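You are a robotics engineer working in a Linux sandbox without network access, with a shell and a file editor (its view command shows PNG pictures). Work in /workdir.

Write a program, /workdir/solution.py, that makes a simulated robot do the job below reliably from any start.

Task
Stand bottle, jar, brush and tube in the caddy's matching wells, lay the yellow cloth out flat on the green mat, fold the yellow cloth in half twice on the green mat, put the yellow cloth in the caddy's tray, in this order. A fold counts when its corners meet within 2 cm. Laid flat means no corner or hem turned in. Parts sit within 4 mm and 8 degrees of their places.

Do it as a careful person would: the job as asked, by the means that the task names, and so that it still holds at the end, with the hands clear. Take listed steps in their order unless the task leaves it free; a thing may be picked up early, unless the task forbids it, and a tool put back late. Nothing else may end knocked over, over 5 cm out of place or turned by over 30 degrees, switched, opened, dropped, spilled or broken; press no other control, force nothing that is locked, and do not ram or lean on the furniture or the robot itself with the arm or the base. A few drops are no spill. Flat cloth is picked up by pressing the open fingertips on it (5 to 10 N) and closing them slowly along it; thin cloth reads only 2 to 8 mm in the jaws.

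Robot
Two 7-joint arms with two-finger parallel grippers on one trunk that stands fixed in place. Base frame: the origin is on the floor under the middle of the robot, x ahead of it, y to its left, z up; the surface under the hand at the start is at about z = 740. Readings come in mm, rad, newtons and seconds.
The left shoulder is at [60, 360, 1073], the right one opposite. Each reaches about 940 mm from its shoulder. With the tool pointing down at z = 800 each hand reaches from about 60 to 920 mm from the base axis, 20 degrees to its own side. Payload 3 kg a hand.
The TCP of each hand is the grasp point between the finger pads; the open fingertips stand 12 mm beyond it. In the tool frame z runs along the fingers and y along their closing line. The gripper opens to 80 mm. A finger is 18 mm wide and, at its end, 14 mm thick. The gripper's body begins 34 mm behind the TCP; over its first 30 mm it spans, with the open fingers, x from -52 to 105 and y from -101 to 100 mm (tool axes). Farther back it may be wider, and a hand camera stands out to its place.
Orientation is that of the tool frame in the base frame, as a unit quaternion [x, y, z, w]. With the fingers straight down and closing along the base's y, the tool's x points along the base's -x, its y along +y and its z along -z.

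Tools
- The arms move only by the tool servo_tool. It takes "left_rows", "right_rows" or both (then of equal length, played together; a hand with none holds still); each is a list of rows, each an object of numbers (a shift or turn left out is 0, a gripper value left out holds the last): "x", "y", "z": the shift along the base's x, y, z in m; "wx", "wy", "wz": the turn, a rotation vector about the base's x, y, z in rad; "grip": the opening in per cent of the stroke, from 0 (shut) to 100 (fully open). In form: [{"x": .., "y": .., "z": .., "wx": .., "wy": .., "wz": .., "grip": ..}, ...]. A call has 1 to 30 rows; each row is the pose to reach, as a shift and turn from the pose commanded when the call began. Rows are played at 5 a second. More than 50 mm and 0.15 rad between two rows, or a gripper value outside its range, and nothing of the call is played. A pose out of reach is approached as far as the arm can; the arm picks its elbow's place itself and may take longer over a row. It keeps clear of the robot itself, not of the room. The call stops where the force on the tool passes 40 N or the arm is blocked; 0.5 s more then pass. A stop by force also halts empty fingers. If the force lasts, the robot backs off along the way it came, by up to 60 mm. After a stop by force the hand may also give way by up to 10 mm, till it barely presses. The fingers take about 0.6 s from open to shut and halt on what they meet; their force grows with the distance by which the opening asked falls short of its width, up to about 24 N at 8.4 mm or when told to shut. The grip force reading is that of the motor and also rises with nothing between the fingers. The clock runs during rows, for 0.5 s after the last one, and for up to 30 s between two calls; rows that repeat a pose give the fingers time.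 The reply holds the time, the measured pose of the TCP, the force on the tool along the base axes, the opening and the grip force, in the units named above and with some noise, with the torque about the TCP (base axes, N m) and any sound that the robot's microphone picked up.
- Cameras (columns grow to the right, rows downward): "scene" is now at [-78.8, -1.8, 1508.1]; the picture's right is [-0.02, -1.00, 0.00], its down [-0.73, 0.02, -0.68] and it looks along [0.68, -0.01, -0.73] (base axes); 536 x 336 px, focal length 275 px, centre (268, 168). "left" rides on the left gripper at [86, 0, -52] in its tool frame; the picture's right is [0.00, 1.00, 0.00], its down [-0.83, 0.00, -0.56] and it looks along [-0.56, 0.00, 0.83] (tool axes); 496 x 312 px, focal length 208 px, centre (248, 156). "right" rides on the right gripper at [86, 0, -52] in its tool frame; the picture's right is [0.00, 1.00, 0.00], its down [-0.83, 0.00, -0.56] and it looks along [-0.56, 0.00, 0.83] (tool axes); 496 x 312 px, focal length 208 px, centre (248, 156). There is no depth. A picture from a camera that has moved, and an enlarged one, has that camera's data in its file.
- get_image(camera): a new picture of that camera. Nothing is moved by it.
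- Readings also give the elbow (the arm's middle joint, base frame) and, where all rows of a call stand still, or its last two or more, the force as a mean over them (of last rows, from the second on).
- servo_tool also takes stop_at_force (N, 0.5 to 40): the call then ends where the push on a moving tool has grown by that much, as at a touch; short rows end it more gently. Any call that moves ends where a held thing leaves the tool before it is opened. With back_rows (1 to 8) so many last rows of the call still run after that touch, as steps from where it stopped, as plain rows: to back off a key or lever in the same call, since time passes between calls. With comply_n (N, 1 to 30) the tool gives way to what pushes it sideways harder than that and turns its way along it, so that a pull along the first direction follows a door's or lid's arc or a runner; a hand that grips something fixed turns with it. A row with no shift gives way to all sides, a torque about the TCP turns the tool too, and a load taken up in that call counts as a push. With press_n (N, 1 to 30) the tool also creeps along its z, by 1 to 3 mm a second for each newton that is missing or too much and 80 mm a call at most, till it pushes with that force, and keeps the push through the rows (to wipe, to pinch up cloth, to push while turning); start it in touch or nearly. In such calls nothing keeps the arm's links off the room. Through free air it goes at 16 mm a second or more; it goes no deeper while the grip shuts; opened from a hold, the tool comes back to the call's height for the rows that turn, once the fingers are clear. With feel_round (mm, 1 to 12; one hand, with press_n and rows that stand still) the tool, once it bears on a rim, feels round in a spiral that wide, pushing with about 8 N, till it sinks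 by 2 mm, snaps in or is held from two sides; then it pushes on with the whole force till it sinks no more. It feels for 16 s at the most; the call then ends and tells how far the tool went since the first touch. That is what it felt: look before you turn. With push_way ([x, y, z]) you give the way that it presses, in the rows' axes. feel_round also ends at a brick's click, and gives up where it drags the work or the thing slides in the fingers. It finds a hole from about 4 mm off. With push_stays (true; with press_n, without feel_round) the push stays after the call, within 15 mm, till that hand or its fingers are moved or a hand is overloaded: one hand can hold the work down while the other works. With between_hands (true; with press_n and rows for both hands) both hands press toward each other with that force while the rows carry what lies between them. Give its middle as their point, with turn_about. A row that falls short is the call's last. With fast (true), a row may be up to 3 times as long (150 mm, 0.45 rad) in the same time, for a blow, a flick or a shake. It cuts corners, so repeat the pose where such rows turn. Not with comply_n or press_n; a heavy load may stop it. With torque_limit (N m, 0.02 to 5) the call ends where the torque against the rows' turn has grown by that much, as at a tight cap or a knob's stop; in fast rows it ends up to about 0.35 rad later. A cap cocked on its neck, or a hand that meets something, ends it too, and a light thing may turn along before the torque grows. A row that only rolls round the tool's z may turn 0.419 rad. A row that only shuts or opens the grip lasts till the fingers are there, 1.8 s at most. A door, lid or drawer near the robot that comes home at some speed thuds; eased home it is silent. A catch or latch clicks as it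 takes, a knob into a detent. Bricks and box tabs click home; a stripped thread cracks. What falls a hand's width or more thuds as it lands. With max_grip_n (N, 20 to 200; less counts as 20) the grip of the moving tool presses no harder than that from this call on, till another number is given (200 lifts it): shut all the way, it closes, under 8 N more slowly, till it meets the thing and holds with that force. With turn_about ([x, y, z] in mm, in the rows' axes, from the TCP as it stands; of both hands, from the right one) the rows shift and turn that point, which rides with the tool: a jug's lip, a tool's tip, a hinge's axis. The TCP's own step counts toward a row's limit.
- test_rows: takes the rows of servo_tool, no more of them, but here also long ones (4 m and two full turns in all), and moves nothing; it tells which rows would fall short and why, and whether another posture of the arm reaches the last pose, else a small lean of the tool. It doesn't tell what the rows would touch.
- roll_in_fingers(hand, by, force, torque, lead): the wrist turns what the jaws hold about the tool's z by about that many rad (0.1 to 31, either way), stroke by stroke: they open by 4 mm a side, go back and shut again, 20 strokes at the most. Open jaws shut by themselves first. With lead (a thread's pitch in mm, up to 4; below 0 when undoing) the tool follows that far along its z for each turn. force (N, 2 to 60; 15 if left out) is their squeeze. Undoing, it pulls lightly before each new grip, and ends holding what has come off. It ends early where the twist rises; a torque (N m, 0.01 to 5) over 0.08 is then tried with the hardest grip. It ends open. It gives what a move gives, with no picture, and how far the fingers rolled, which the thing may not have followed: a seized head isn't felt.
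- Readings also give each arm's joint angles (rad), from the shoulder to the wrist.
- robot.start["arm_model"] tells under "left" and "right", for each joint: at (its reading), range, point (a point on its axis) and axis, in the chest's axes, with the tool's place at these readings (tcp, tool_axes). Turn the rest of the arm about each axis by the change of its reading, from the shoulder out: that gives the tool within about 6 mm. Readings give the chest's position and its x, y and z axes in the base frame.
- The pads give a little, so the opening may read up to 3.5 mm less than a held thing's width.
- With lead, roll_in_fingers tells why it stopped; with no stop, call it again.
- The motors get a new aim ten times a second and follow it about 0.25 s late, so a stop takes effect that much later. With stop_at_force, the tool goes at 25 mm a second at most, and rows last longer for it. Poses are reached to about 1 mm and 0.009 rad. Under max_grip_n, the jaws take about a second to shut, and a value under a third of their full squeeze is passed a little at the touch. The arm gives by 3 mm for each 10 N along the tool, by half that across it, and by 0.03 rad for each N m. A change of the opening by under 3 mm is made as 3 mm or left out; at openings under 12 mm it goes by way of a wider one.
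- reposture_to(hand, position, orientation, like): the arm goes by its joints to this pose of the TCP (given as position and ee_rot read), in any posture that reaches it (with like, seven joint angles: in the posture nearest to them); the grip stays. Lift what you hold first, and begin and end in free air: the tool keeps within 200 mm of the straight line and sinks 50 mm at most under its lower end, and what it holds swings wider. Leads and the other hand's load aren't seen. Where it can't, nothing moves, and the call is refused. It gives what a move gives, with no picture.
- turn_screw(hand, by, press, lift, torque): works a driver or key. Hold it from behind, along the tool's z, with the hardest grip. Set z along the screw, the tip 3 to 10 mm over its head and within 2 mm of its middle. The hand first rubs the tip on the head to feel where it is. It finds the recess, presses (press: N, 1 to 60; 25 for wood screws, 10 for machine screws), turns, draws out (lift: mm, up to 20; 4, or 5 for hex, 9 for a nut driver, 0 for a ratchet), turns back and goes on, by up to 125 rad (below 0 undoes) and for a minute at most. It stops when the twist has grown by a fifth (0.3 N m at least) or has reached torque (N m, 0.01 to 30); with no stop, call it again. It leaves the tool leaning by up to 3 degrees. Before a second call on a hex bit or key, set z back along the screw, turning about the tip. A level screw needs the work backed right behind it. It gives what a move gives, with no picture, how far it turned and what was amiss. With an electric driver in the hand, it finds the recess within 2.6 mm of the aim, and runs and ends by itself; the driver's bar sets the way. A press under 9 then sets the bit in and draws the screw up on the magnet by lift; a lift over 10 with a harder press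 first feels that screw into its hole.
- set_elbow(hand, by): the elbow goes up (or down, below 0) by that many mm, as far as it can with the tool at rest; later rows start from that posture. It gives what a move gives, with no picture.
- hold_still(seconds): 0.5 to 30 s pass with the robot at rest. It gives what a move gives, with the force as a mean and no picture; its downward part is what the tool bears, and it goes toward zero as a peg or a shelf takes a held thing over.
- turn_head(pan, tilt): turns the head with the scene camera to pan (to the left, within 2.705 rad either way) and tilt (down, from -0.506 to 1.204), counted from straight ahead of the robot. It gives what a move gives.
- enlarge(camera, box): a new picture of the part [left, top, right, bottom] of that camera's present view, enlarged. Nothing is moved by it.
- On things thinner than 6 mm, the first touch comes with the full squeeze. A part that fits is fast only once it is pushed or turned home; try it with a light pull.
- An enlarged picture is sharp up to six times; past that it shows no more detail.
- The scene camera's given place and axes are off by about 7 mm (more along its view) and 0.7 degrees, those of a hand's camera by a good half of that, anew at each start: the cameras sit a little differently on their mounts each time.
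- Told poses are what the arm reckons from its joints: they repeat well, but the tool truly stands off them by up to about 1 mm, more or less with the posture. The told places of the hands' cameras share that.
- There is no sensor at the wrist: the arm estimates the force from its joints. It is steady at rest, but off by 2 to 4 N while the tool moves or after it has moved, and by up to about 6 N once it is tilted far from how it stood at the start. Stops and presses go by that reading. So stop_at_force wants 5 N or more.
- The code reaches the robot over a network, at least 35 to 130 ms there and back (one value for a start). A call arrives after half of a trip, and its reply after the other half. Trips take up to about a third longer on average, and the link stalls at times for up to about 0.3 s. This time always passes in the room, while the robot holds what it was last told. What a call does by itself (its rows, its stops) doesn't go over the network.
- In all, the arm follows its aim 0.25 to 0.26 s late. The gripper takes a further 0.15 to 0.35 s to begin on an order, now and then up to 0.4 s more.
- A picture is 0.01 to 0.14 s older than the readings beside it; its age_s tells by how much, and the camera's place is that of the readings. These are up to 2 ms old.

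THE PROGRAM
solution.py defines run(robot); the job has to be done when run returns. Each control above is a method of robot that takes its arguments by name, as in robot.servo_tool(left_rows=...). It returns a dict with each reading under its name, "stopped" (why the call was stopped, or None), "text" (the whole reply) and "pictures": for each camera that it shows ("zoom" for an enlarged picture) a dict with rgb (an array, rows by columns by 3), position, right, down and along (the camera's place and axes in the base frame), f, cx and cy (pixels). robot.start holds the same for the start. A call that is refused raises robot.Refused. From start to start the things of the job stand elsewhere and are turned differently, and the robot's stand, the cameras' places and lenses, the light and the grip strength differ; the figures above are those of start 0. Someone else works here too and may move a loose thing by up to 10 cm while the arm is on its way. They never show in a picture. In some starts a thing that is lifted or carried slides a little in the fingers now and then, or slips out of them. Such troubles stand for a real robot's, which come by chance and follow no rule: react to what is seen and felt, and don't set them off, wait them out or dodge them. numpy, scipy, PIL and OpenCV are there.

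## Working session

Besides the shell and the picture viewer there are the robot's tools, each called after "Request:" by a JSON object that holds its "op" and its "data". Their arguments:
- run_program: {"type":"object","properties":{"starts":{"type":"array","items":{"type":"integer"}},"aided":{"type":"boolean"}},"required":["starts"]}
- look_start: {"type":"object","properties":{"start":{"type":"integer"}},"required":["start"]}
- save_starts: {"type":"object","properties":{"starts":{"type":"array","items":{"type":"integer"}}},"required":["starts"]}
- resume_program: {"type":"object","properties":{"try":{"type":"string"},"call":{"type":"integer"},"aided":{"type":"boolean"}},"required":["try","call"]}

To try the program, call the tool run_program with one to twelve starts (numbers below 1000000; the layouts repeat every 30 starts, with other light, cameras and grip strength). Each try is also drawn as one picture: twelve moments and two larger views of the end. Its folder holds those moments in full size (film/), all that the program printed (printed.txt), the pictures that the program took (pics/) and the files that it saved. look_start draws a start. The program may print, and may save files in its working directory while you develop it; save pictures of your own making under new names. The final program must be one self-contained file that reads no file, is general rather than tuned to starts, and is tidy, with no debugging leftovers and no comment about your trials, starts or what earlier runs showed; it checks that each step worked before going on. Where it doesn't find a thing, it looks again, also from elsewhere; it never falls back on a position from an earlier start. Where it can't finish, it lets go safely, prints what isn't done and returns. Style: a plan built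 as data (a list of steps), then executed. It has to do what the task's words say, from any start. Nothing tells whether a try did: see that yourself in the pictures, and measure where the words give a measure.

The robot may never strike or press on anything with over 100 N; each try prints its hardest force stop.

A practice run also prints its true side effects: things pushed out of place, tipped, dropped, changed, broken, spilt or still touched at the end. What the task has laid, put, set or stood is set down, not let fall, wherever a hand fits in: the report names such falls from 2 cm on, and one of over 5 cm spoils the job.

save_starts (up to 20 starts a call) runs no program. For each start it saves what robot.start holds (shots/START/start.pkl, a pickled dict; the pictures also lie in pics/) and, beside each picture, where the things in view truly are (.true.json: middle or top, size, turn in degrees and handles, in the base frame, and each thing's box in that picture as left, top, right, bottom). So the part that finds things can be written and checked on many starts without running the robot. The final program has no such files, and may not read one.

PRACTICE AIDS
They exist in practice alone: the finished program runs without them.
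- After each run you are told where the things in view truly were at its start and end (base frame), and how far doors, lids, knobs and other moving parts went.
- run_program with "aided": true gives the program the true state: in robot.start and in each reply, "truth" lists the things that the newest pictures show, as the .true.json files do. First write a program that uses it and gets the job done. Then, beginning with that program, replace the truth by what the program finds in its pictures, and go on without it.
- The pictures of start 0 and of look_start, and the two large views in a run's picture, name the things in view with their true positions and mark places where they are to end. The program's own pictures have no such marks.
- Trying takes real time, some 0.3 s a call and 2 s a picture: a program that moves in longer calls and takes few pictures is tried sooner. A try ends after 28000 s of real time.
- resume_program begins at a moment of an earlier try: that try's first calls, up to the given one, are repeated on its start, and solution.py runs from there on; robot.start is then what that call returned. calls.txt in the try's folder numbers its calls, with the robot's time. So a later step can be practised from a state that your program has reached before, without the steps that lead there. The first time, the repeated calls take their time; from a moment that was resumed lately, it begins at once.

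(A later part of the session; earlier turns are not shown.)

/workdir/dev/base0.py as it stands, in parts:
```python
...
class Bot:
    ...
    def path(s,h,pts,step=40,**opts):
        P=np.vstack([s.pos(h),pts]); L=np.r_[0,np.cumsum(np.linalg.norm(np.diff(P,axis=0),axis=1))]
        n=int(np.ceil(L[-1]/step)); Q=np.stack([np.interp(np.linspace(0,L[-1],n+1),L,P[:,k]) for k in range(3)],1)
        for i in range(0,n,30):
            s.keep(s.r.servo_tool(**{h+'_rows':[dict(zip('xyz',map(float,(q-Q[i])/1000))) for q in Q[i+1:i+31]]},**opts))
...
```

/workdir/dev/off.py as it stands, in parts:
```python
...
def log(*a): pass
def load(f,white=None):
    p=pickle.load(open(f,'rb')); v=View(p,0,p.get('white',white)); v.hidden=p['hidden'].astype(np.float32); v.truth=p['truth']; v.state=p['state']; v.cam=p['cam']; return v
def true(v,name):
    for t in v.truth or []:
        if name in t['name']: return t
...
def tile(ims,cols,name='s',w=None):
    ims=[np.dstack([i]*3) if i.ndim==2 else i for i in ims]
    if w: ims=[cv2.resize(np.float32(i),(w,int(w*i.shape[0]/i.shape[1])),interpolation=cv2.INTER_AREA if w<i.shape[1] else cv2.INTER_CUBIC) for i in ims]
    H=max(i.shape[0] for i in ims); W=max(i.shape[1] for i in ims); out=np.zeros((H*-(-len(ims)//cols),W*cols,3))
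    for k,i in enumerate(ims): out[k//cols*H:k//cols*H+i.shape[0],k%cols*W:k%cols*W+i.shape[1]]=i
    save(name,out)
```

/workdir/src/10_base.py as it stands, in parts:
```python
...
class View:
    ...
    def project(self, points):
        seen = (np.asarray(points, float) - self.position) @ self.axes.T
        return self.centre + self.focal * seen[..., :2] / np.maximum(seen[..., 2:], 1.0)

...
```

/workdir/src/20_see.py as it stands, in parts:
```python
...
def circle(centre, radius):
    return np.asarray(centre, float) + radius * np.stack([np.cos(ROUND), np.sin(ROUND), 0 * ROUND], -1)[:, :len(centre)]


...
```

```bash
cd /workdir; cat dev/dbg.py; cat dev/lay.py; cat dev/f3.py; cat dev/vc.py; cat dev/off.py
```

```text
import pickle, os, sys
LOG=open('log.txt','w'); SHOTS=[]; DBG={'truth':None,'n':0}
def log(*a): print(*[np.round(x,1).tolist() if isinstance(x,np.ndarray) else round(float(x),2) if isinstance(x,(float,np.floating)) else x for x in a],file=LOG,flush=True)
CALLS=open('trace.txt','w')
def trace(arms,rows,options):
    R=arms.readings
    print(R['time'],len(next(iter(rows.values()))),options or '',*[f"{h[0]} {R[h+'_position']} F{R[h+'_wrist_force']} w{R[h+'_gripper_width']} g{R[h+'_grip_force']}" for h in rows],R['stopped'] or '',file=CALLS,flush=True)
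    if R['stopped']: log('STOP',R['time'],R['stopped'][:90])
    elif 'short' in R['text']: log('TEXT',R['time'],[l for l in R['text'].splitlines() if 'short' in l][0][:250])
def keep(arms,camera,view):
    DBG['n']+=1; os.makedirs('views',exist_ok=True)
    pickle.dump(dict(rgb=view.rgb.astype(np.uint8),hidden=view.hidden>0,position=view.position,right=view.axes[0],down=view.axes[1],along=view.axes[2],f=view.focal,cx=view.centre[0],cy=view.centre[1],white=view.white,cam=camera,truth=DBG['truth'],
        state={k:v for k,v in arms.readings.items() if k not in('pictures','text','arm_model')}),open('views/%03d.pkl'%DBG['n'],'wb'))
class Spy:
    def __init__(s,r): s._r=r; s.start=r.start; s.Refused=r.Refused; DBG['truth']=r.start.get('truth')
    def __getattr__(s,k):
        f=getattr(s._r,k)
        def g(**a):
            rep=f(**a)
            if k in('get_image','enlarge'): DBG['truth']=rep.get('truth')
            return rep
        return g
def true(name):
    t=_true(name)
    return t if t is None or 'cloth' in name or 'tray' in name else {k:t[k] for k in('centre','tilt','yaw')}
def _true(name):
    for t in DBG['truth'] or []:
        if name in t['name']: return t
def true_cloth(mat,tag=''):
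    t=true('yellow cloth')
    if t: c=np.array(t['own_corners']); log('  TRUE',tag,'#%d'%DBG['n'],np.c_[mat.local(c),c[:,2]-740].round().astype(int).tolist(),t['lies_open'],t['top_z']-740); return c
def save(name,im): cv2.imwrite(name+'.png',np.clip(im,0,255).astype(np.uint8)[...,::-1] if im.ndim==3 else np.clip(im,0,255).astype(np.uint8))
import traceback
def meet(tc):
    d=np.linalg.norm(tc[:,None]-tc[None],axis=2); return np.sort([d[i,j] for i in range(4) for j in range(i)]).round()
def shape(f):
    m=f.bench.mat; t=true('yellow cloth'); tc=np.array(t['own_corners']) if t else None
    try: c=f.cloth.quadrilateral()
    except Setback: log(' shape none',round(f.cloth.area/100)); return
    c=np.roll(c,-np.argmin(c@(m.u+m.v)),0)
    off=np.linalg.norm(c[:,None,:2]-tc[None,:,:2],axis=2).min(1) if t else np.zeros(0)
    log(' shape',m.local(c).round(),'sides',np.linalg.norm(c-np.roll(c,-1,0),axis=1).round(),'stray',round(f.cloth.strays(c)),'gaps',f.cloth.gaps(c).round(),'trueoff',off.round(),'meet',meet(tc) if t else [],'area',round(f.cloth.area/100))
def setback(name,e):
    log('SETBACK',DBG['bench'].arms.readings['time'],name[:22],':',str(e)[:70],[fr.name for fr in traceback.extract_tb(sys.exc_info()[2])][1:4])
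def done(name,arms): log('DONE',arms.readings['time'],name)
def prepare(robot):
    DBG['sid']=start_id(robot); globals().update(VARIANT(DBG['sid'])); log('VARIANT',DBG['sid'],VARIANT(DBG['sid'])); return Spy(robot)
def trimmed(plan,bench,folding):
    DBG['bench']=bench
    return [s for s in plan if (ITEMS_TOO or 'well' not in s.name) and (CLOTH_TOO or 'cloth' not in s.name)]
def swing_test(f,samples):
    if not SWING or DBG.get('swung'): return
    DBG['swung']=1; f.arms.follow({h:p[:3] for h,p in samples.items()},fast=True); log('SWING t0',f.arms.readings['time'])
    for k in range(10):
        r=f.arms.robot.get_image(camera='scene'); t=true('yellow cloth')
        if t: c=np.array(t['own_corners']); c=c[np.argsort(c[:,2])[:2]]; log('SWING',r.get('time'),f.bench.mat.local(c)[:,1].round(),(c[:,2]-740).round())
    f.arms.move({h:p[0] for h,p in samples.items()},step=15,gently=True); f.arms.rest(3.0)
SWING=False; ITEMS_TOO=True; CLOTH_TOO=True
def VARIANT(s): return {}
def shake_test(f,lane,span): pass
SKIP=()
def trimmed(plan,bench,folding):
    DBG['bench']=bench
    for s in plan:
        if any(s.name.startswith(k) if k[-1]!='$' else s.name==k[:-1] for k in SKIP):
            def once(s=s,act=s.act): s.act=act
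            s.act=once
    return [s for s in plan if (ITEMS_TOO or 'well' not in s.name) and (CLOTH_TOO or 'cloth' not in s.name)]
FROM=None; TRIES=1
def trimmed(plan,bench,folding):
    DBG['bench']=bench
    if FROM:
        i=[s.name for s in plan].index(FROM); rest=[replace(s,tries=TRIES,builds_on_last=False) for s in plan[i:-1]]
        return [plan[0],plan[5]]+rest
    return [s for s in plan if (ITEMS_TOO or 'well' not in s.name) and (CLOTH_TOO or 'cloth' not in s.name)]
def close_ups(f,hand,k):
    c=f.corners(f.cloth)[k]; f.cameras.look(hand,circle(c,45)); true_cloth(f.bench.mat,'closeup')
LOOPS=0
_trimmed=trimmed
def trimmed(plan,bench,folding):
    p=_trimmed(plan,bench,folding)
    return p+[replace(s) for k in range(LOOPS) for s in plan[5:10]]
# dev/lay.py RUN: actions and, per survey, area + corner offsets (^ over, _ under)
import sys,re,glob,ast,numpy as np
for run in sys.argv[1:2]:
  for d in sorted(glob.glob(f'/workdir/runs/{run}_*'),key=lambda d:int(re.findall(r'start(\d+)',d)[0])):
    if sys.argv[2:] and re.findall(r'start(\d+)',d)[0] not in sys.argv[2:]: continue
    o=[];tc=None;new=False;n=''
    for l in open(d+'/log.txt'):
        w=l.split()
        if l.startswith('ACT'): o.append(w[1].upper() if 'iron' not in l else 'i'+w[1][-1]); new=True
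        elif 'TRUE survey' in l: tc=np.array(ast.literal_eval(re.search(r'\[\[.*\]\]',l)[0])); n=w[2]
        elif l.startswith(' shape') and new:
            new=False; a=int(w[-1]); t=f'{n}:{a}'
            if l.startswith(' shape [') and a>480:
                q=np.array(ast.literal_eval(re.search(r'\[\[.*?\]\]',l)[0])); D=np.linalg.norm(tc[:,None,:2]-q[None],axis=2)
                t+=''.join(' %s%s%d'%('abcd'[k],'^' if tc[D[:,k].argmin(),2]>2 else '_',D[:,k].min()) for k in (range(2) if 'FLIP' in [x for x in o if x[0] not in '[i'][-1:] else range(4)) if D[:,k].min()>14)
            o.append('['+t+']')
        elif l.startswith('STOP') and '40 N' in l: o.append('**40N@'+w[1])
        elif l.startswith('SETBACK') and 'check_' not in l: o.append('!'+l.split(' : ')[1][:22].replace(' ','_'))
        elif l.startswith('DONE') and 'cloth' in l and 'find' not in l: o.append('=%s@%.0f\n    '%({'lay':'FLAT','put':'TRAY'}.get(w[2],'FOLD2' if 'again' in l else 'FOLD1'),float(w[1])))
    print(d.split('start')[-1]+':',' '.join(o))
# dev/f3.py RUNS: fold 1 and 2, stage by stage, corners in the order a b c d of the flat cloth
import sys,re,glob,ast,numpy as np
T=lambda l:np.array(ast.literal_eval(re.search(r'\[\[.*\]\]',l)[0]))
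S=lambda a:' '.join('%4d'%x for x in np.round(a))
for run in sys.argv[2:]:
  for d in sorted(glob.glob(f'/workdir/runs/{run}_*')):
    L=open(d+'/log.txt').read().splitlines(); o=None
    for i,l in enumerate(L):
        if l.startswith('DONE') and 'flat' in l:
            j=max(k for k in range(i) if 'TRUE survey' in L[k]); t=T(L[j]); m=t[:,:2].mean(0)
            o=np.argsort([(np.arctan2(*(p[:2]-m)[::-1])+np.pi)%(2*np.pi) for p in t])
        if l.startswith('DONE') and (('flat' in l and sys.argv[1]=='1') or (l.endswith('in half') and sys.argv[1]=='2')):
            st={}; P=[]
            for x in L[i+1:]:
                if x.startswith(('DONE','SETBACK')): break
                if 'TRUE' in x: st.setdefault(x.split()[1],T(x)[o])
                if x.startswith(' pinch'): P.append(ast.literal_eval(re.search(r'\[.*?\]',x)[0])+[float(x.split(' w ')[1].split()[0])])
            if 'survey' not in st or len(P)<2: continue
            A,B,C,D=st['aim'],st['pinched'],st['lifted'],st['survey']; P=np.array(P[:2])
            if sys.argv[1]=='1':
                print(d.split('/')[-1].ljust(12),'w',P[:,2],'off',S([P[0,1]-(A[0,1]+A[3,1])/2,P[1,1]-(A[1,1]+A[2,1])/2]),'| len',S([A[3,1]-A[0,1],A[2,1]-A[1,1]]),'| moved ad bc',S((B-A)[[0,3,1,2],1]),'| z',S(C[[0,3,1,2],2]),'| res L',S((D[0]-D[3])[:2]),'R',S((D[1]-D[2])[:2]))
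            else:
                print(d.split('/')[-1].ljust(12),'w',P[:,2],'u abcd',S(A[:,0]-P[0,0]),'R',S(P[1:,0]-P[0,0]),'| moved',S((B-A)[:,0]),'| z',S(C[:,2]),'| along',S(D[:,1].mean()-D[:,1]),'across',S(D[:,0]-D[:,0].mean()),'was',S(A[:,1].mean()-A[:,1]))
# dev/vc.py RUN cols size start:n,n ...  views cropped to the cloth, true corners marked
import sys; sys.path.insert(0,'/workdir/dev')
from off import *
run,cols,w=sys.argv[1],int(sys.argv[2]),int(sys.argv[3]); ims=[]
for a in sys.argv[4:]:
    s,ns=a.split(':')
    for n in ns.split(','):
        v=load(glob.glob(f'/workdir/runs/{run}_start{s}')[0]+'/views/%03d.pkl'%int(n)); t=true(v,'yellow cloth')
        y=largest_patch(ndimage.binary_dilation((v.tones[...,1]-v.tones[...,2]>.6)&(v.tones[...,1]<.55),iterations=2)); r,c=np.nonzero(y)
        if len(r)==0: r,c=np.array([0,300]),np.array([0,480])
        m=np.array([c.min()+c.max(),r.min()+r.max()])/2; k=w/(1.12*max(np.ptp(r),np.ptp(c))+8)
        im=np.ascontiguousarray(np.clip(cv2.warpAffine(v.rgb,np.array([[k,0,w/2-k*m[0]],[0,k,w/2-k*m[1]]],float),(w,w),flags=cv2.INTER_CUBIC),0,255).astype(np.uint8))
        if t:
            for p in v.project(np.array(t['own_corners'])): cv2.circle(im,tuple(int(x) for x in (p-.5-m)*k+w/2),3,(255,0,0),-1)
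        cv2.putText(im,f"{s} #{n}",(4,16),0,.5,(255,0,255),2); ims.append(im)
tile(ims,cols)
# offline helpers: from off import *
import glob,pickle,os,sys
_src=''.join(open(f).read() for f in sorted(glob.glob('/workdir/src/*.py')))
exec(_src)
np.set_printoptions(precision=1,suppress=True,linewidth=170)
def log(*a): pass
def load(f,white=None):
    p=pickle.load(open(f,'rb')); v=View(p,0,p.get('white',white)); v.hidden=p['hidden'].astype(np.float32); v.truth=p['truth']; v.state=p['state']; v.cam=p['cam']; return v
def true(v,name):
    for t in v.truth or []:
        if name in t['name']: return t
def save(name,im): cv2.imwrite('/workdir/tmp/'+name+'.png',np.clip(im,0,255).astype(np.uint8)[...,::-1] if im.ndim==3 else np.clip(im,0,255).astype(np.uint8))
def tile(ims,cols,name='s',w=None):
    ims=[np.dstack([i]*3) if i.ndim==2 else i for i in ims]
    if w: ims=[cv2.resize(np.float32(i),(w,int(w*i.shape[0]/i.shape[1])),interpolation=cv2.INTER_AREA if w<i.shape[1] else cv2.INTER_CUBIC) for i in ims]
    H=max(i.shape[0] for i in ims); W=max(i.shape[1] for i in ims); out=np.zeros((H*-(-len(ims)//cols),W*cols,3))
    for k,i in enumerate(ims): out[k//cols*H:k//cols*H+i.shape[0],k%cols*W:k%cols*W+i.shape[1]]=i
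    save(name,out)
```

```bash
cd /workdir; sed -n 1,175p src/30_items.py
```

```text
# ---------------------------------------------------------------- the workplace

OVER_ALL = 130.0


def hand_points(p, opening):
    """Points on the gripper's body, camera and fingers in a pose."""
    bar = [(x, y) for x in np.linspace(-32, 32, 6) for y in np.linspace(-101, 101, 15)]
    stalk = [(x, y) for x in np.linspace(-52, 105, 13) for y in np.linspace(-22, 22, 4)]
    body = [(x, y, z) for x, y in bar + stalk for z in (-34, -49, -64, -85)]
    fingers = [(x, side * (opening / 2 + y), z) for x in (-9, -3, 3, 9) for side in (-1, 1)
               for y, z in (*((y, FINGERTIP) for y in np.linspace(0, 14, 5)), (17, -10), (24, -30))]
    return p[:3] + rotation(p).apply(body), p[:3] + rotation(p).apply(fingers)


def clearance(points, bodies):
    return min((body.distance(points) for body in bodies), default=np.inf)


def arm_balls(hand, p):
    """Balls, as middles and radii, that fill the gripper, the wrist and the forearm's end in a pose."""
    wrist = p[:3] - np.outer([110, 160, 210, 260], rotation(p).apply(UP))
    forearm = wrist[2] - np.outer([-35, 88, 170], towards(bearing(hand, p))) + np.outer([0, 0, 40], UP)
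    gripper = np.vstack(hand_points(p, STROKE))
    return np.vstack([wrist, forearm, gripper]), np.r_[[58] * 5, [85] * 2, [4] * len(gripper)]


def gap_between(poses):
    (lefts, left_radii), (rights, right_radii) = (arm_balls(hand, poses[hand]) for hand in HANDS)
    return (np.linalg.norm(lefts[:, None] - rights, axis=2) - left_radii[:, None] - right_radii).min()


def parting(p, other):
    """The shift that gives a hand room from the other one, where that is close."""
    return np.clip(240 - apart(p, other), 0, 60) * unit(level(p[:3] - other[:3], 0))


class Bench:
    """The robot at its table, with what it has last seen there."""

    def __init__(self, robot):
        self.arms = Arms(robot)
        self.cameras = Cameras(self.arms)
        self.mat = self.mat_half = self.caddy = None
        self.bodies = {}

    def park(self, *hands):
        """Takes the open hands aside; one by one where they cannot go together."""
        for group in (hands, *zip(hands), *zip(hands)):
            with suppress(Setback):
                self._withdraw([hand for hand in group if not self._is_parked(hand)])
        for hand in hands:
            if self.arms.height(hand) > 100 and (self.arms.is_twisted(hand) or not self._is_parked(hand)):
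                self.arms.reposture(hand, pose(PARKING[hand], 0.0))
        if not all(map(self._is_parked, hands)):
            raise Setback("an arm cannot be taken aside")

    def _is_parked(self, hand):
        return np.linalg.norm(self.arms.position(hand) - PARKING[hand]) < 20

    def _withdraw(self, hands):
        paths = {}
        for hand in hands:
            start = self.arms.pose(hand)
            parted = shifted(start, parting(start, self.arms.position(OTHER[hand])) + max(TABLE + 70 - start[2], 0) * UP)
            raised = shifted(parted, max(TABLE + 150 - parted[2], 0) * UP)
            paths[hand] = [reaching(hand, parted), reaching(hand, raised), pose(PARKING[hand], 0.0)]
        if paths:
            self.arms.move(paths, opening=dict.fromkeys(paths, STROKE))

    def travel(self, targets, openings=None):
        """Takes empty hands to their poses, over all that stands on the table."""
        paths = {}
        for hand, target in targets.items():
            start, end = self.arms.pose(hand), target.copy()
            if apart(start, end) > 60 or abs(start[5] - end[5]) > 0.5:
                end = shifted(end, parting(end, targets[OTHER[hand]])) if OTHER[hand] in targets else end
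                start[2], end[2] = max(start[2], TABLE + OVER_ALL), max(end[2], TABLE + OVER_ALL)
            else:
                start[2] = max(start[2], min(end[2], TABLE + 60))
            paths[hand] = [start, end, target]
        self.arms.move(paths, opening=openings or dict.fromkeys(targets, STROKE), dwell=1)

    def from_rims(self, points):
        """How far each point is from the tray's walls and the row of wells, as seen from above."""
        outside = (np.abs(self.caddy.local(points) - CADDY_MIDDLE) - CADDY_HALF).max(-1)
        return np.maximum(outside, TRAY_HALF - 3 - np.abs(self.caddy.local(points)).max(-1))

    def ground(self, points):
        """The height of the caddy's floor or of the table under each point."""
        return np.where((np.abs(self.caddy.local(points) - CADDY_MIDDLE) < CADDY_HALF).all(-1), FLOOR, 0.0)

    def is_over_mat(self, points, margin=0.0):
        return bool((np.abs(self.mat.local(points)) < self.mat_half + margin).all())

    def others(self, item=None):
        return [body for body in self.bodies.values() if body.item is not item]

    def room(self, points, item=None):
        """How far the points keep from the caddy's rims and from the items but one."""
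        over_rims = np.maximum(self.from_rims(points), points[..., 2] - TABLE - RIM)
        return min(clearance(points, self.others(item)), over_rims.min())

    def look_round(self):
        """Finds the mat and the caddy, first from the head and then from the hands."""
        self.park(*HANDS)
        for pan in (None, -0.4, 0.4, 0.0):
            if pan is not None:
                self.arms.robot.turn_head(pan=pan, tilt=0.8)
            scene = self.cameras.look("scene")
            try:
                self.mat, self.mat_half = find_mat(scene)
                break
            except Setback:
                continue
        else:
            raise Setback("the green mat is not in sight")
        self._calibrate(RIGHT, self.mat.at(-50, -150, 360), self.mat.angle + np.pi / 2)
        self.survey_mat()
        self.park(RIGHT)
        near = spot_caddy(scene, self.mat.origin)
        self._calibrate(LEFT, level(near, TABLE + 270) - 50 * self.mat.u, self.mat.angle)
        self.caddy = find_caddy(self.cameras.look(LEFT), near)

    def _calibrate(self, hand, point, yaw):
        for turn in (0.0, 0.6, -0.6, 1.2):
            self.travel({hand: pose(point, yaw + turn)})
            try:
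                return self.cameras.calibrate(hand)
            except Setback:
                continue
        raise Setback(f"the {hand} camera does not show the finger pads clearly")

    def survey_mat(self):
        self.travel({RIGHT: pose(self.mat.at(-50, -150, 360), self.mat.angle + np.pi / 2)})
        self.mat, self.mat_half = find_mat(self.cameras.look(RIGHT))
        log("mat", self.mat.origin, np.degrees(self.mat.angle), self.mat_half)  #D

    def views_of(self, place, height):
        """Pictures of a place from three sides."""
        yaws, views = bearing(LEFT, place) + np.array([1.1, -0.3, -1.7]), []
        for yaw in yaws if self.arms.yaw[LEFT] > yaws[1] else yaws[::-1]:
            self.travel({LEFT: reaching(LEFT, pose(level(place, TABLE + height) - (0.5 * height - 60) * towards(yaw), yaw))})
            self.arms.unwind(LEFT)
            views.append(self.cameras.look(LEFT))
        return views

    def survey_caddy(self):
        """Finds the caddy and the items anew; looks around for what shows badly, and closely at what has strayed."""
        self.bodies, sightings, doubtful = {}, [], ITEMS
        for place in ((0, 45), (0, 300), (220, 120), (-100, 200)):
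            views = self.views_of(self.caddy.at(*place), 240)
            if not sightings:
                self.caddy = find_caddy(views[1], self.caddy.origin)
            sightings += [self._sight(item, views, self.caddy.at(*place), 300) for item in doubtful]
            best = {body.item: body for body in sorted(sightings, key=lambda body: body.score)}
            doubtful = [item for item in ITEMS if best[item].score < GOOD_SCORE]
            if not doubtful:
                break
        for item, body in best.items():
            if not body.stands or apart(body.foot, self.caddy.origin) > 220:
                best[item] = self._sight(item, self.views_of(body.middle, 170), body.middle, 120)
            if best[item].score < LEAST_SCORE:
                raise Setback(f"the {item.name} is not in sight")
        self.bodies = best

    def _sight(self, item, views, near, half):
        well = self.caddy.at(*item.well, FLOOR)
        return Body(item, well, UP) if Finder(item.top, views).fills(well) else Finder(item, views).anywhere(near, half)


# ---------------------------------------------------------------- standing the items in their wells

OVER_RIMS = RIM + 15.0
MOST_ROLLS = 4
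```

```bash
cd /workdir; python dev/f3.py 2 044 045; grep -h "shape" runs/044_*/log.txt | tail -5; python - <<'E'
import pickle,glob
p=pickle.load(open(sorted(glob.glob('/workdir/runs/044_start4/views/*.pkl'))[-8],'rb'))
for t in p['truth']:
    if 'cloth' in t['name']: print(t)
E
```

```text
044_start0   w [3.4 3.8] u abcd -140  150  157 -139 R   -2 | moved   32  -36  -38   36 | z   58   50   42   69 | along    1   -4    6   -4 across  -12    2   -8   18 was  -10    0   -6   14
044_start13  w [3.8 4.3] u abcd -131  159  146 -149 R   -5 | moved   29  -34  -35   30 | z   66   36   46   45 | along   -9    5   -4    8 across    8   -6    0   -2 was    6   -2    2   -8
044_start17  w [3.8 4.2] u abcd -136  152  160 -136 R   -1 | moved   22  -34  -34   24 | z   53   49   31   41 | along    0  -14   11    4 across    2    6   -8    0 was    2    0   -6    4
044_start2   w [3.5 3.8] u abcd -133  147  149 -144 R   -8 | moved   30  -27  -29   28 | z   75   37   30   44 | along  -16    6    8    2 across   13   -8  -12    6 was    0    4    0   -4
044_start24  w [3.1 3.8] u abcd -135  156  141 -152 R   -1 | moved   37  -24  -24   35 | z   62   30   38   41 | along  -11    1    3    6 across   22   -8  -13   -2 was   18   -2   -2  -14
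044_start4   w [4.  3.8] u abcd -132  158  144 -152 R   -2 | moved   33  -27  -23   32 | z   64   33   32   28 | along  -20    3    6   12 across   22   -6  -18    2 was    7   -1    0   -7
044_start5   w [3.7 4.8] u abcd -131  159  161 -134 R    9 | moved   46  -33  -35   31 | z   62   49   43   43 | along   -4   -7    2   10 across    0    4    7  -10 was   13  -19   -4   11
044_start9   w [4.4 4.2] u abcd -137  150  150 -144 R   -2 | moved   37  -23  -24   31 | z   62   38   28   42 | along  -15    2   11    1 across    3    0   -9    7 was   -2    2    2   -2
 shape [[-233.0, -156.0], [-78.0, -168.0], [-79.0, -3.0], [-228.0, -9.0]] sides [155.0, 165.0, 149.0, 147.0] stray 12 gaps [3.0, 15.0, 4.0, 1.0] trueoff [138.0, 16.0, 134.0, 193.0] meet [9.0, 13.0, 16.0, 17.0, 20.0, 29.0] area 235
 shape [[-495.0, -144.0], [-333.0, -140.0], [-340.0, 17.0], [-520.0, 4.0]] sides [163.0, 157.0, 181.0, 150.0] stray 8 gaps [9.0, 3.0, 10.0, 1.0] trueoff [166.0, 145.0, 9.0, 102.0] meet [9.0, 30.0, 32.0, 47.0, 73.0, 74.0] area 260
 shape [[-512.0, -141.0], [-341.0, -141.0], [-341.0, 15.0], [-542.0, 8.0]] sides [171.0, 156.0, 201.0, 152.0] stray 15 gaps [11.0, 4.0, 8.0, 0.0] trueoff [171.0, 145.0, 8.0, 123.0] meet [9.0, 30.0, 32.0, 47.0, 73.0, 74.0] area 280
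 shape [[-303.0, -1.0], [-114.0, -96.0], [-16.0, 34.0], [-201.0, 238.0]] sides [211.0, 163.0, 275.0, 260.0] stray 22 gaps [2.0, 13.0, 5.0, 3.0] trueoff [6.0, 40.0, 95.0, 31.0] meet [92.0, 184.0, 199.0, 216.0, 229.0, 288.0] area 490
 shape none 472
{'name': 'yellow cloth', 'centre': [684.0, -205.0, 773.0], 'corners': [[613.0, -269.0, 754.0], [683.0, -311.0, 848.0], [761.0, -41.0, 763.0], [746.0, -41.0, 759.0]], 'top_z': 869.0, 'own_corners': [[709.0, -244.0, 841.0], [666.0, -174.0, 746.0], [761.0, -41.0, 763.0], [631.0, -213.0, 741.0]], 'lies_open': 0.26}
```

```bash
cd /workdir; cat dev/px.py; cat dev/x_pinch.py; python dev/px.py 2 046 | head -40; grep -n "TRUE pinched" runs/044_start{4,17,13}/log.txt | tail -22 | cut -c1-150
```

```text
import sys,re,glob,json,numpy as np
S=lambda a:' '.join('%3d'%x for x in np.round(a))
rows=[]
for run in sys.argv[2:]:
  for d in sorted(glob.glob(f'/workdir/runs/{run}_*')):
    for l in open(d+'/log.txt'):
        if not l.startswith('EXP'): continue
        e=json.loads(l[4:])
        if e['layers']!=int(sys.argv[1]) or any(s is None for s in e['S']): continue
        C=np.array(e['S']); A=C[0]; M=C[1:]-A
        if e['layers']==1:
            m=A[:,:2].mean(0); o=np.argsort([(np.arctan2(*(p[:2]-m)[::-1])+np.pi)%(2*np.pi) for p in A])
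            t=' L '+' >'.join(S(x[o[[0,3]],1]) for x in M)+' | R '+' >'.join(S(x[o[[1,2]],1]) for x in M)
        else:
            o=np.argsort(A[:,0]>A[:,0].mean(),kind='stable'); o=sorted(o,key=lambda k:(A[k,0]>A[:,0].mean(),-A[k,2]))
            t=' >'.join(S(x[o,0]) for x in M)
        rows.append((e['mode'],e['press'],e['op'],'%2s #%3d at %4d w %4.1f %4.1f '%(d.split('start')[-1],e['n'],e['P'][1][2-e['layers']],*e['w'])+t))
for r in sorted(rows): print(r[0],int(r[1]),int(r[2]),r[3])
# pinch study on one and two layers
import json,random
TIME_LIMIT=560
def snap(f):
    f.arms.robot.get_image(camera='scene'); t=true('yellow cloth')
    if not t: return None
    c=np.array(t['own_corners']); return np.c_[f.bench.mat.local(c),c[:,2]-740].round(1).tolist()
def sample(f,pinches,layers,mode,press):
    A=f.arms; op=pinches[LEFT].opening; pinches=f.fitted_together(pinches)
    f.bench.travel({h:reaching(h,p.pose(60)) for h,p in pinches.items()},dict.fromkeys(pinches,op))
    S=[snap(f)]; f._press(pinches,press); z=[A.height(h) for h in HANDS]
    if mode!='once':
        for a,b in ((op,op-18),(op-18,12)):
            A.jaws({h:np.linspace(a,b,int((a-b)/4)+1)[1:] for h in pinches},press_n=press); S.append(snap(f))
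    if mode=='rise':
        A.shift(pinches,6*UP,step=5,may_stop=True); A.jaws({h:[0,0] for h in pinches},max_grip_n=20)
    else: A.jaws({h:[0,0] for h in pinches},press_n=press,max_grip_n=20); A.shift(pinches,6*UP,step=5,may_stop=True)
    A.jaws({h:[0,0] for h in pinches},max_grip_n=200); S.append(snap(f)); f.cameras.look(LEFT); f.cameras.look(RIGHT)
    f.held=dict(pinches)
    log('EXP',json.dumps(dict(n=DBG['n'],layers=layers,mode=mode,press=press,op=op,z=z,w=[A.width(h) for h in HANDS],lean=[p.lean for p in pinches.values()],P=[f.bench.mat.local(p.point).tolist() for p in pinches.values()],S=S)))
def spread_again(f):
    f.pinch({h:replace(p,opening=0.) for h,p in {}.items()}) if 0 else None
def flatten(f):
    hands=list(f.held); A=f.arms; P=f.held; f.held={}
    A.jaws({h:[0]*6 for h in hands},press_n=6.)
    A.jaws({h:np.linspace(13,min(P[h].opening+4,80),10) for h in hands},press_n=6.); A.shift(hands,45*UP,step=15)
def study(f,rng):
    crease,P=f.crease(LONG_CREASE,0); mode=rng.choice(['once','grad','rise']); op=rng.choice([38.,50.,62.]); press=rng.choice([5.,10.,16.])
    sample(f,{h:replace(p,point=p.point-78*crease.v,opening=op) for h,p in P.items()},1,mode,press); flatten(f)
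    f.survey()
    def pinch(pinches,press=None):
        op=rng.choice([38.,50.,62.])
        sample(f,{h:replace(p,opening=op) for h,p in pinches.items()},1,rng.choice(['once','grad','rise']),rng.choice([5.,10.,16.]))
        f.held={h:p for h,p in f.held.items() if f.arms.holds(h)}
    f.pinch=pinch
    try: f.fold(LONG_CREASE,0)
    finally: del f.pinch
    f.survey(); f.expect(SIDE,SIDE/2,35)
    for off in (0,-88,-44):
        crease,P=f.crease(SHORT_CREASE,1); op=rng.choice([60.,70.,79.])
        sample(f,{h:replace(p,point=p.point+off*f.bench.mat.u,opening=op) for h,p in P.items()},2,rng.choice(['once','grad','rise']),rng.choice([5.,10.,16.])); flatten(f)
def run(robot):
    robot=prepare(robot); bench=Bench(robot); DBG['bench']=bench; f=Folding(bench); A=bench.arms; rng=random.Random(DBG['sid']+5)
    bench.look_round(); bench.survey_caddy(); bench.survey_mat(); bench.bodies={i:Body(i,bench.caddy.at(*i.well,FLOOR),UP) for i in ITEMS}; f.survey()
    while A.readings['time']<TIME_LIMIT:
        if not succeeds(robot,'lay',f.lay_out): succeeds(robot,'let go',f.let_go)
        if succeeds(robot,'lay',f.check_flat) or (f.cloth.area>.93*SIDE**2 and f.last==f.smooth):
            done('lay the cloth out flat',A)
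            if not succeeds(robot,'study',partial(study,f,rng)): succeeds(robot,'let go',f.let_go)
            f.throws=MOST_THROWS; f.last=None; succeeds(robot,'s',f.survey)
runs/044_start17/log.txt:346:  TRUE pinched #163 [[-25, -153, 1], [-282, -165, 1], [-281, -167, 4], [-32, -153, 13]] 0.42 28.0
runs/044_start13/log.txt:87:  TRUE pinched #32 [[34, 81, 1], [55, -4, 1], [12, -104, 26], [-107, -49, 1]] 0.21 50.0
runs/044_start13/log.txt:94:  TRUE pinched #36 [[-265, -96, 29], [-197, -39, 12], [-69, -97, 133], [-5, -99, 1]] 0.33 147.0
runs/044_start13/log.txt:104:  TRUE pinched #40 [[-218, 180, 47], [-218, -63, 9], [25, 6, 37], [-132, -48, 4]] 0.42 48.0
runs/044_start13/log.txt:108:  TRUE pinched #42 [[-206, 184, 39], [-218, -60, 12], [18, -5, 37], [-143, -47, 4]] 0.38 48.0
runs/044_start13/log.txt:121:  TRUE pinched #48 [[-253, 73, 22], [-243, -171, 13], [35, -160, 14], [-87, 20, 1]] 0.56 32.0
runs/044_start13/log.txt:147:  TRUE pinched #57 [[-298, 100, 1], [-261, -175, 23], [13, -157, 6], [-53, 85, 1]] 0.88 23.0
runs/044_start13/log.txt:169:  TRUE pinched #65 [[-268, 132, 17], [-289, -147, 6], [2, -170, 4], [-41, 84, 1]] 0.91 22.0
runs/044_start13/log.txt:173:  TRUE pinched #67 [[-268, 132, 16], [-284, -136, 24], [-15, -179, 4], [-43, 80, 1]] 0.84 24.0
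runs/044_start13/log.txt:198:  TRUE pinched #76 [[-262, -150, 18], [21, -156, 5], [21, 135, 6], [-254, 119, 12]] 0.89 19.0
runs/044_start13/log.txt:223:  TRUE pinched #85 [[25, -137, 6], [1, 109, 10], [-289, 87, 6], [-265, -149, 1]] 0.84 22.0
runs/044_start13/log.txt:239:  TRUE pinched #97 [[-41, -162, 6], [-55, -166, 1], [-285, -156, 1], [-268, -168, 1]] 0.4 35.0
runs/044_start13/log.txt:258:  TRUE pinched #109 [[-96, -152, 1], [-90, -143, 6], [-91, -154, 4], [-81, -133, 1]] 0.24 40.0
runs/044_start13/log.txt:283:  TRUE pinched #125 [[-345, -22, 9], [-353, -17, 15], [-347, -25, 13], [-366, -18, 15]] 0.24 40.0
runs/044_start13/log.txt:285:  TRUE pinched #126 [[-347, -4, 8], [-354, -1, 12], [-337, -30, 5], [-351, -23, 10]] 0.23 42.0
runs/044_start13/log.txt:293:  TRUE pinched #130 [[-210, -73, 1], [-195, -35, 2], [-29, -147, 32], [-30, -119, 60]] 0.28 139.0
runs/044_start13/log.txt:297:  TRUE pinched #132 [[-202, -57, 1], [-197, -35, 7], [-33, -142, 33], [-33, -116, 61]] 0.26 140.0
runs/044_start13/log.txt:306:  TRUE pinched #136 [[-208, 170, 14], [-216, 179, 22], [-98, 66, 1], [-115, 72, 26]] 0.24 58.0
runs/044_start13/log.txt:310:  TRUE pinched #138 [[-211, 166, 14], [-217, 180, 22], [-98, 67, 1], [-140, 72, 23]] 0.22 57.0
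runs/044_start13/log.txt:319:  TRUE pinched #142 [[-187, -25, 8], [-231, 64, 3], [-68, -87, 1], [-186, -106, 5]] 0.37 38.0
runs/044_start13/log.txt:326:  TRUE pinched #146 [[-46, -110, 69], [-148, -49, 1], [-63, -14, 6], [11, -171, 11]] 0.25 130.0
runs/044_start13/log.txt:335:  TRUE pinched #150 [[-106, 56, 5], [-201, 187, 25], [-295, -10, 12], [-52, -54, 8]] 0.55 54.0
```

```bash
cd /workdir; python dev/f3.py 1 044 038 | cut -c1-200
```

```text
044_start0   w [2.4 2.6] off    3   -1 | len  280  288 | moved ad bc   17  -14   47  -36 | z   33   33   56   48 | res L    4   -2 R   -2   16
044_start0   w [2.6 2.4] off    3   -2 | len  262  286 | moved ad bc   19   -6   18  -15 | z   49   26   30   31 | res L   -1   24 R   -7   -6
044_start13  w [2.4 2.4] off   -1   -2 | len  286  286 | moved ad bc   14  -36   25  -15 | z   33   49   34   34 | res L   18  -14 R   13    4
044_start17  w [2.4 2.4] off   -6   -2 | len  285  286 | moved ad bc   14  -19   13  -19 | z   37   31   32   33 | res L    0    2 R   -8   -6
044_start17  w [2.4 2.4] off    0    0 | len  285  283 | moved ad bc   20  -16   15  -16 | z   31   30   34   34 | res L    2   -3 R   -6   -2
044_start2   w [2.3 2.3] off   -2    0 | len  285  285 | moved ad bc   14  -19   16  -14 | z   34   32   30   29 | res L   11   -3 R   -2   -5
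044_start24  w [2.5 2.5] off    0    2 | len  284  283 | moved ad bc    4  -24   17  -16 | z   15   47   36   34 | res L   17  -33 R   15   -1
044_start3   w [2.4 2.4] off   -2    2 | len  285  290 | moved ad bc   13  -19   22  -17 | z   29   32   32   36 | res L    3   -3 R    2   -3
044_start3   w [2.6 2.4] off   -3    0 | len  288  269 | moved ad bc   41  -17   14  -14 | z   50   35   42   39 | res L  -11   13 R  -12   -2
044_start4   w [2.5 2.5] off   -2   -2 | len  280  287 | moved ad bc   13  -16   17  -15 | z   35   32   32   29 | res L   12   -7 R    3   -1
044_start4   w [2.3 2.5] off    0    6 | len  280  284 | moved ad bc   15  -21   22  -16 | z   30   44   34   41 | res L   19  -14 R   14    1
044_start5   w [2.4 2.6] off   -3   -2 | len  291  287 | moved ad bc   15  -17   43  -33 | z   31   29   48   38 | res L    3   -2 R   -2   15
044_start7   w [2.2 2.2] off  -10   -4 | len  285  280 | moved ad bc   20  -24   15  -21 | z   49   56   35   37 | res L    2   -3 R    5   -1
044_start9   w [2.3 2.3] off   -4   -4 | len  275  288 | moved ad bc   10  -15   17  -17 | z   36   31   32   28 | res L    7    1 R    0    1
038_start1   w [2.4 2.4] off   -2    2 | len  288  283 | moved ad bc   14  -17   17  -16 | z   30   32   33   37 | res L    7   -8 R    8   -2
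038_start13  w [2.4 2.4] off    4   -3 | len  276  290 | moved ad bc   19  -20   15  -18 | z   33   44   32   31 | res L   -2   -5 R   -4   -4
038_start17  w [2.4 2.4] off   -4   -3 | len  284  292 | moved ad bc    7  -34   17  -19 | z   32   42   32   31 | res L   14  -11 R   10   -1
038_start17  w [2.4 2.4] off    0   -4 | len  285  286 | moved ad bc   15  -16   17  -19 | z   31   32   37   31 | res L    6   -6 R    4    0
038_start3   w [2.4 2.6] off   -6   -1 | len  280  277 | moved ad bc   11  -18   13  -10 | z   35   31   34   30 | res L   10    0 R    3    0
038_start5   w [2.5 2.5] off   -2    0 | len  285  292 | moved ad bc   15  -18   16  -17 | z   31   31   29   29 | res L    0   -2 R   -1   -6
038_start7   w [2.2 2.2] off   -5   -4 | len  282  286 | moved ad bc    9  -18   15  -19 | z   37   30   32   31 | res L    7   -3 R    2   -1
038_start7   w [2.2 2.2] off   -6   -6 | len  287  280 | moved ad bc   12  -19   16  -20 | z   31   30   41   32 | res L   -8   -1 R  -12    3
038_start9   w [2.3 2.3] off   -5   -2 | len  286  290 | moved ad bc   44  -21   17  -17 | z   56   35   32   29 | res L   -1   21 R   -7   -1
038_start9   w [2.3 2.3] off   -2   -1 | len  290  286 | moved ad bc   14  -17   16  -18 | z   29   30   34   33 | res L   -5   -7 R   -5   -3
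```

```bash
cd /workdir; cat > dev/pv.py <<'E'
# dev/pv.py RUN: view numbers of the pinched state of folds
import sys,re,glob
for run in sys.argv[1:]:
  for d in sorted(glob.glob(f'/workdir/runs/{run}_*')):
    L=open(d+'/log.txt').read().splitlines(); o=[]
    for i,l in enumerate(L):
        if l.startswith('DONE') and ('flat' in l or l.endswith('in half')):
            for x in L[i+1:]:
                if x.startswith(('DONE','SETBACK')): break
                if 'TRUE pinched' in x: o.append(('1' if 'flat' in l else '2')+x.split()[2]); break
    print(d.split('/')[-1],*o)
E
python dev/pv.py 044
python - <<'E'
import sys; sys.path.insert(0,'/workdir/dev')
from off import *
import subprocess
ims=[]
for l in subprocess.run('python /workdir/dev/pv.py 044',shell=True,capture_output=True,text=True).stdout.splitlines():
    w=l.split()
    if w[0] not in('044_start13','044_start17','044_start4','044_start9'): continue
    for k in '12':
        n=[x for x in w[1:] if x[0]==k][0][2:]
        v=load(f'/workdir/runs/{w[0]}/views/%03d.pkl'%int(n)); c=v.project(np.array(true(v,'yellow cloth')['centre'])).astype(int)
        im=cv2.resize(v.rgb[c[1]-60:c[1]+60,c[0]-80:c[0]+80],None,fx=2.5,fy=2.5,interpolation=cv2.INTER_CUBIC); ims.append(im)
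tile(ims,4)
E
```

```text
044_start0 1#63 2#75 1#112 2#124
044_start1
044_start13 1#85 2#97
044_start17 1#64 2#76 1#151 2#163
044_start2 1#102 2#114
044_start24 1#110 2#122
044_start3 1#64 2#76 1#115 2#127
044_start4 1#52 2#64 1#119 2#131
044_start5 1#135 2#147
044_start7 1#94
044_start8
044_start9 1#100 2#112
```

View /workdir/tmp/s.png

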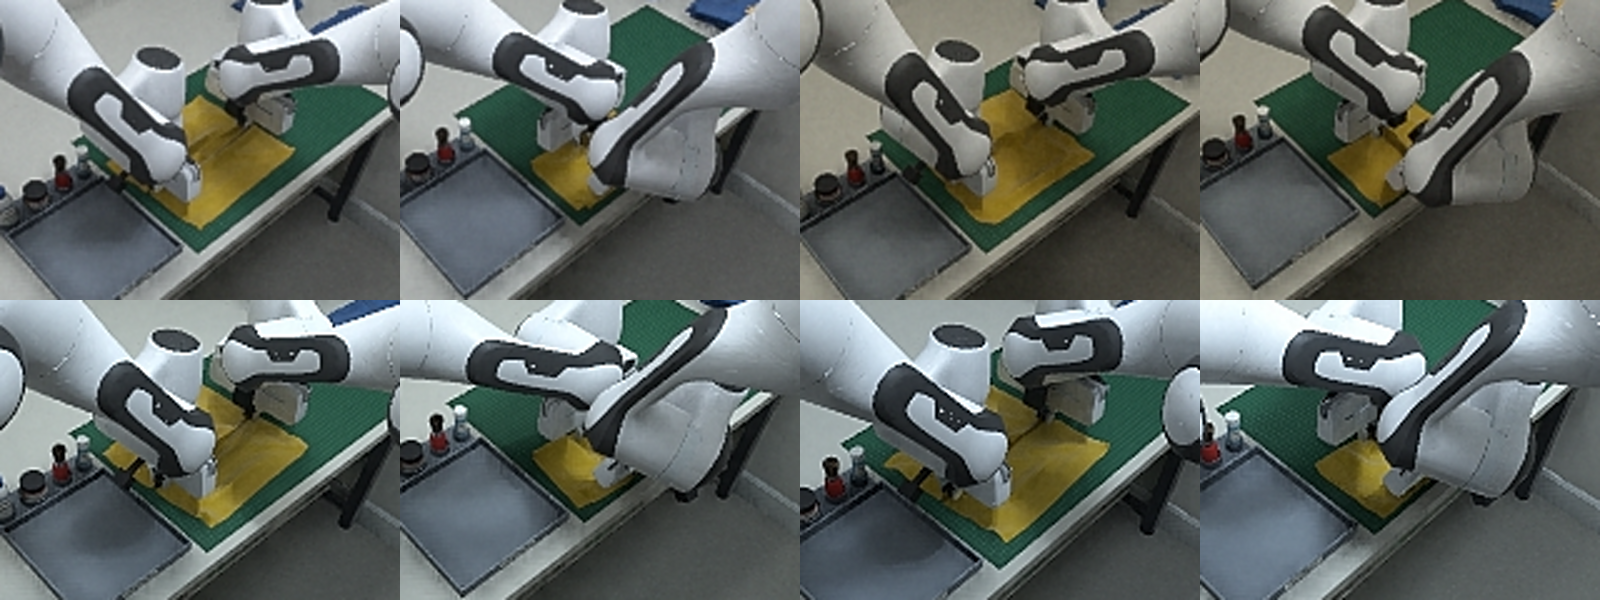

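```bash
cd /workdir; ls runs | grep -E '^04[5-6]'; python - <<'E'
import sys,json; sys.path.insert(0,'/workdir/dev')
from off import *
ims=[]
for d in sorted(glob.glob('/workdir/runs/045_*'))[:4]:
    E=[json.loads(l[4:]) for l in open(d+'/log.txt') if l.startswith('EXP')]
    if len(E)<3: continue
    for e in E[1:3]:
        for n in (e['n']-1,e['n']):
            v=load(d+'/views/%03d.pkl'%n); im=np.ascontiguousarray(v.rgb.astype(np.uint8)); t=true(v,'yellow cloth')
            if t:
                for p in v.project(np.array(t['own_corners'])): cv2.circle(im,tuple(int(x) for x in p),3,(255,0,0),-1)
            ims.append(im)
tile(ims[:12],4,w=440)
E
```

```text
045_start0
045_start1
045_start13
045_start17
045_start2
045_start24
045_start3
045_start4
045_start5
045_start7
045_start8
045_start9
046_start4
```

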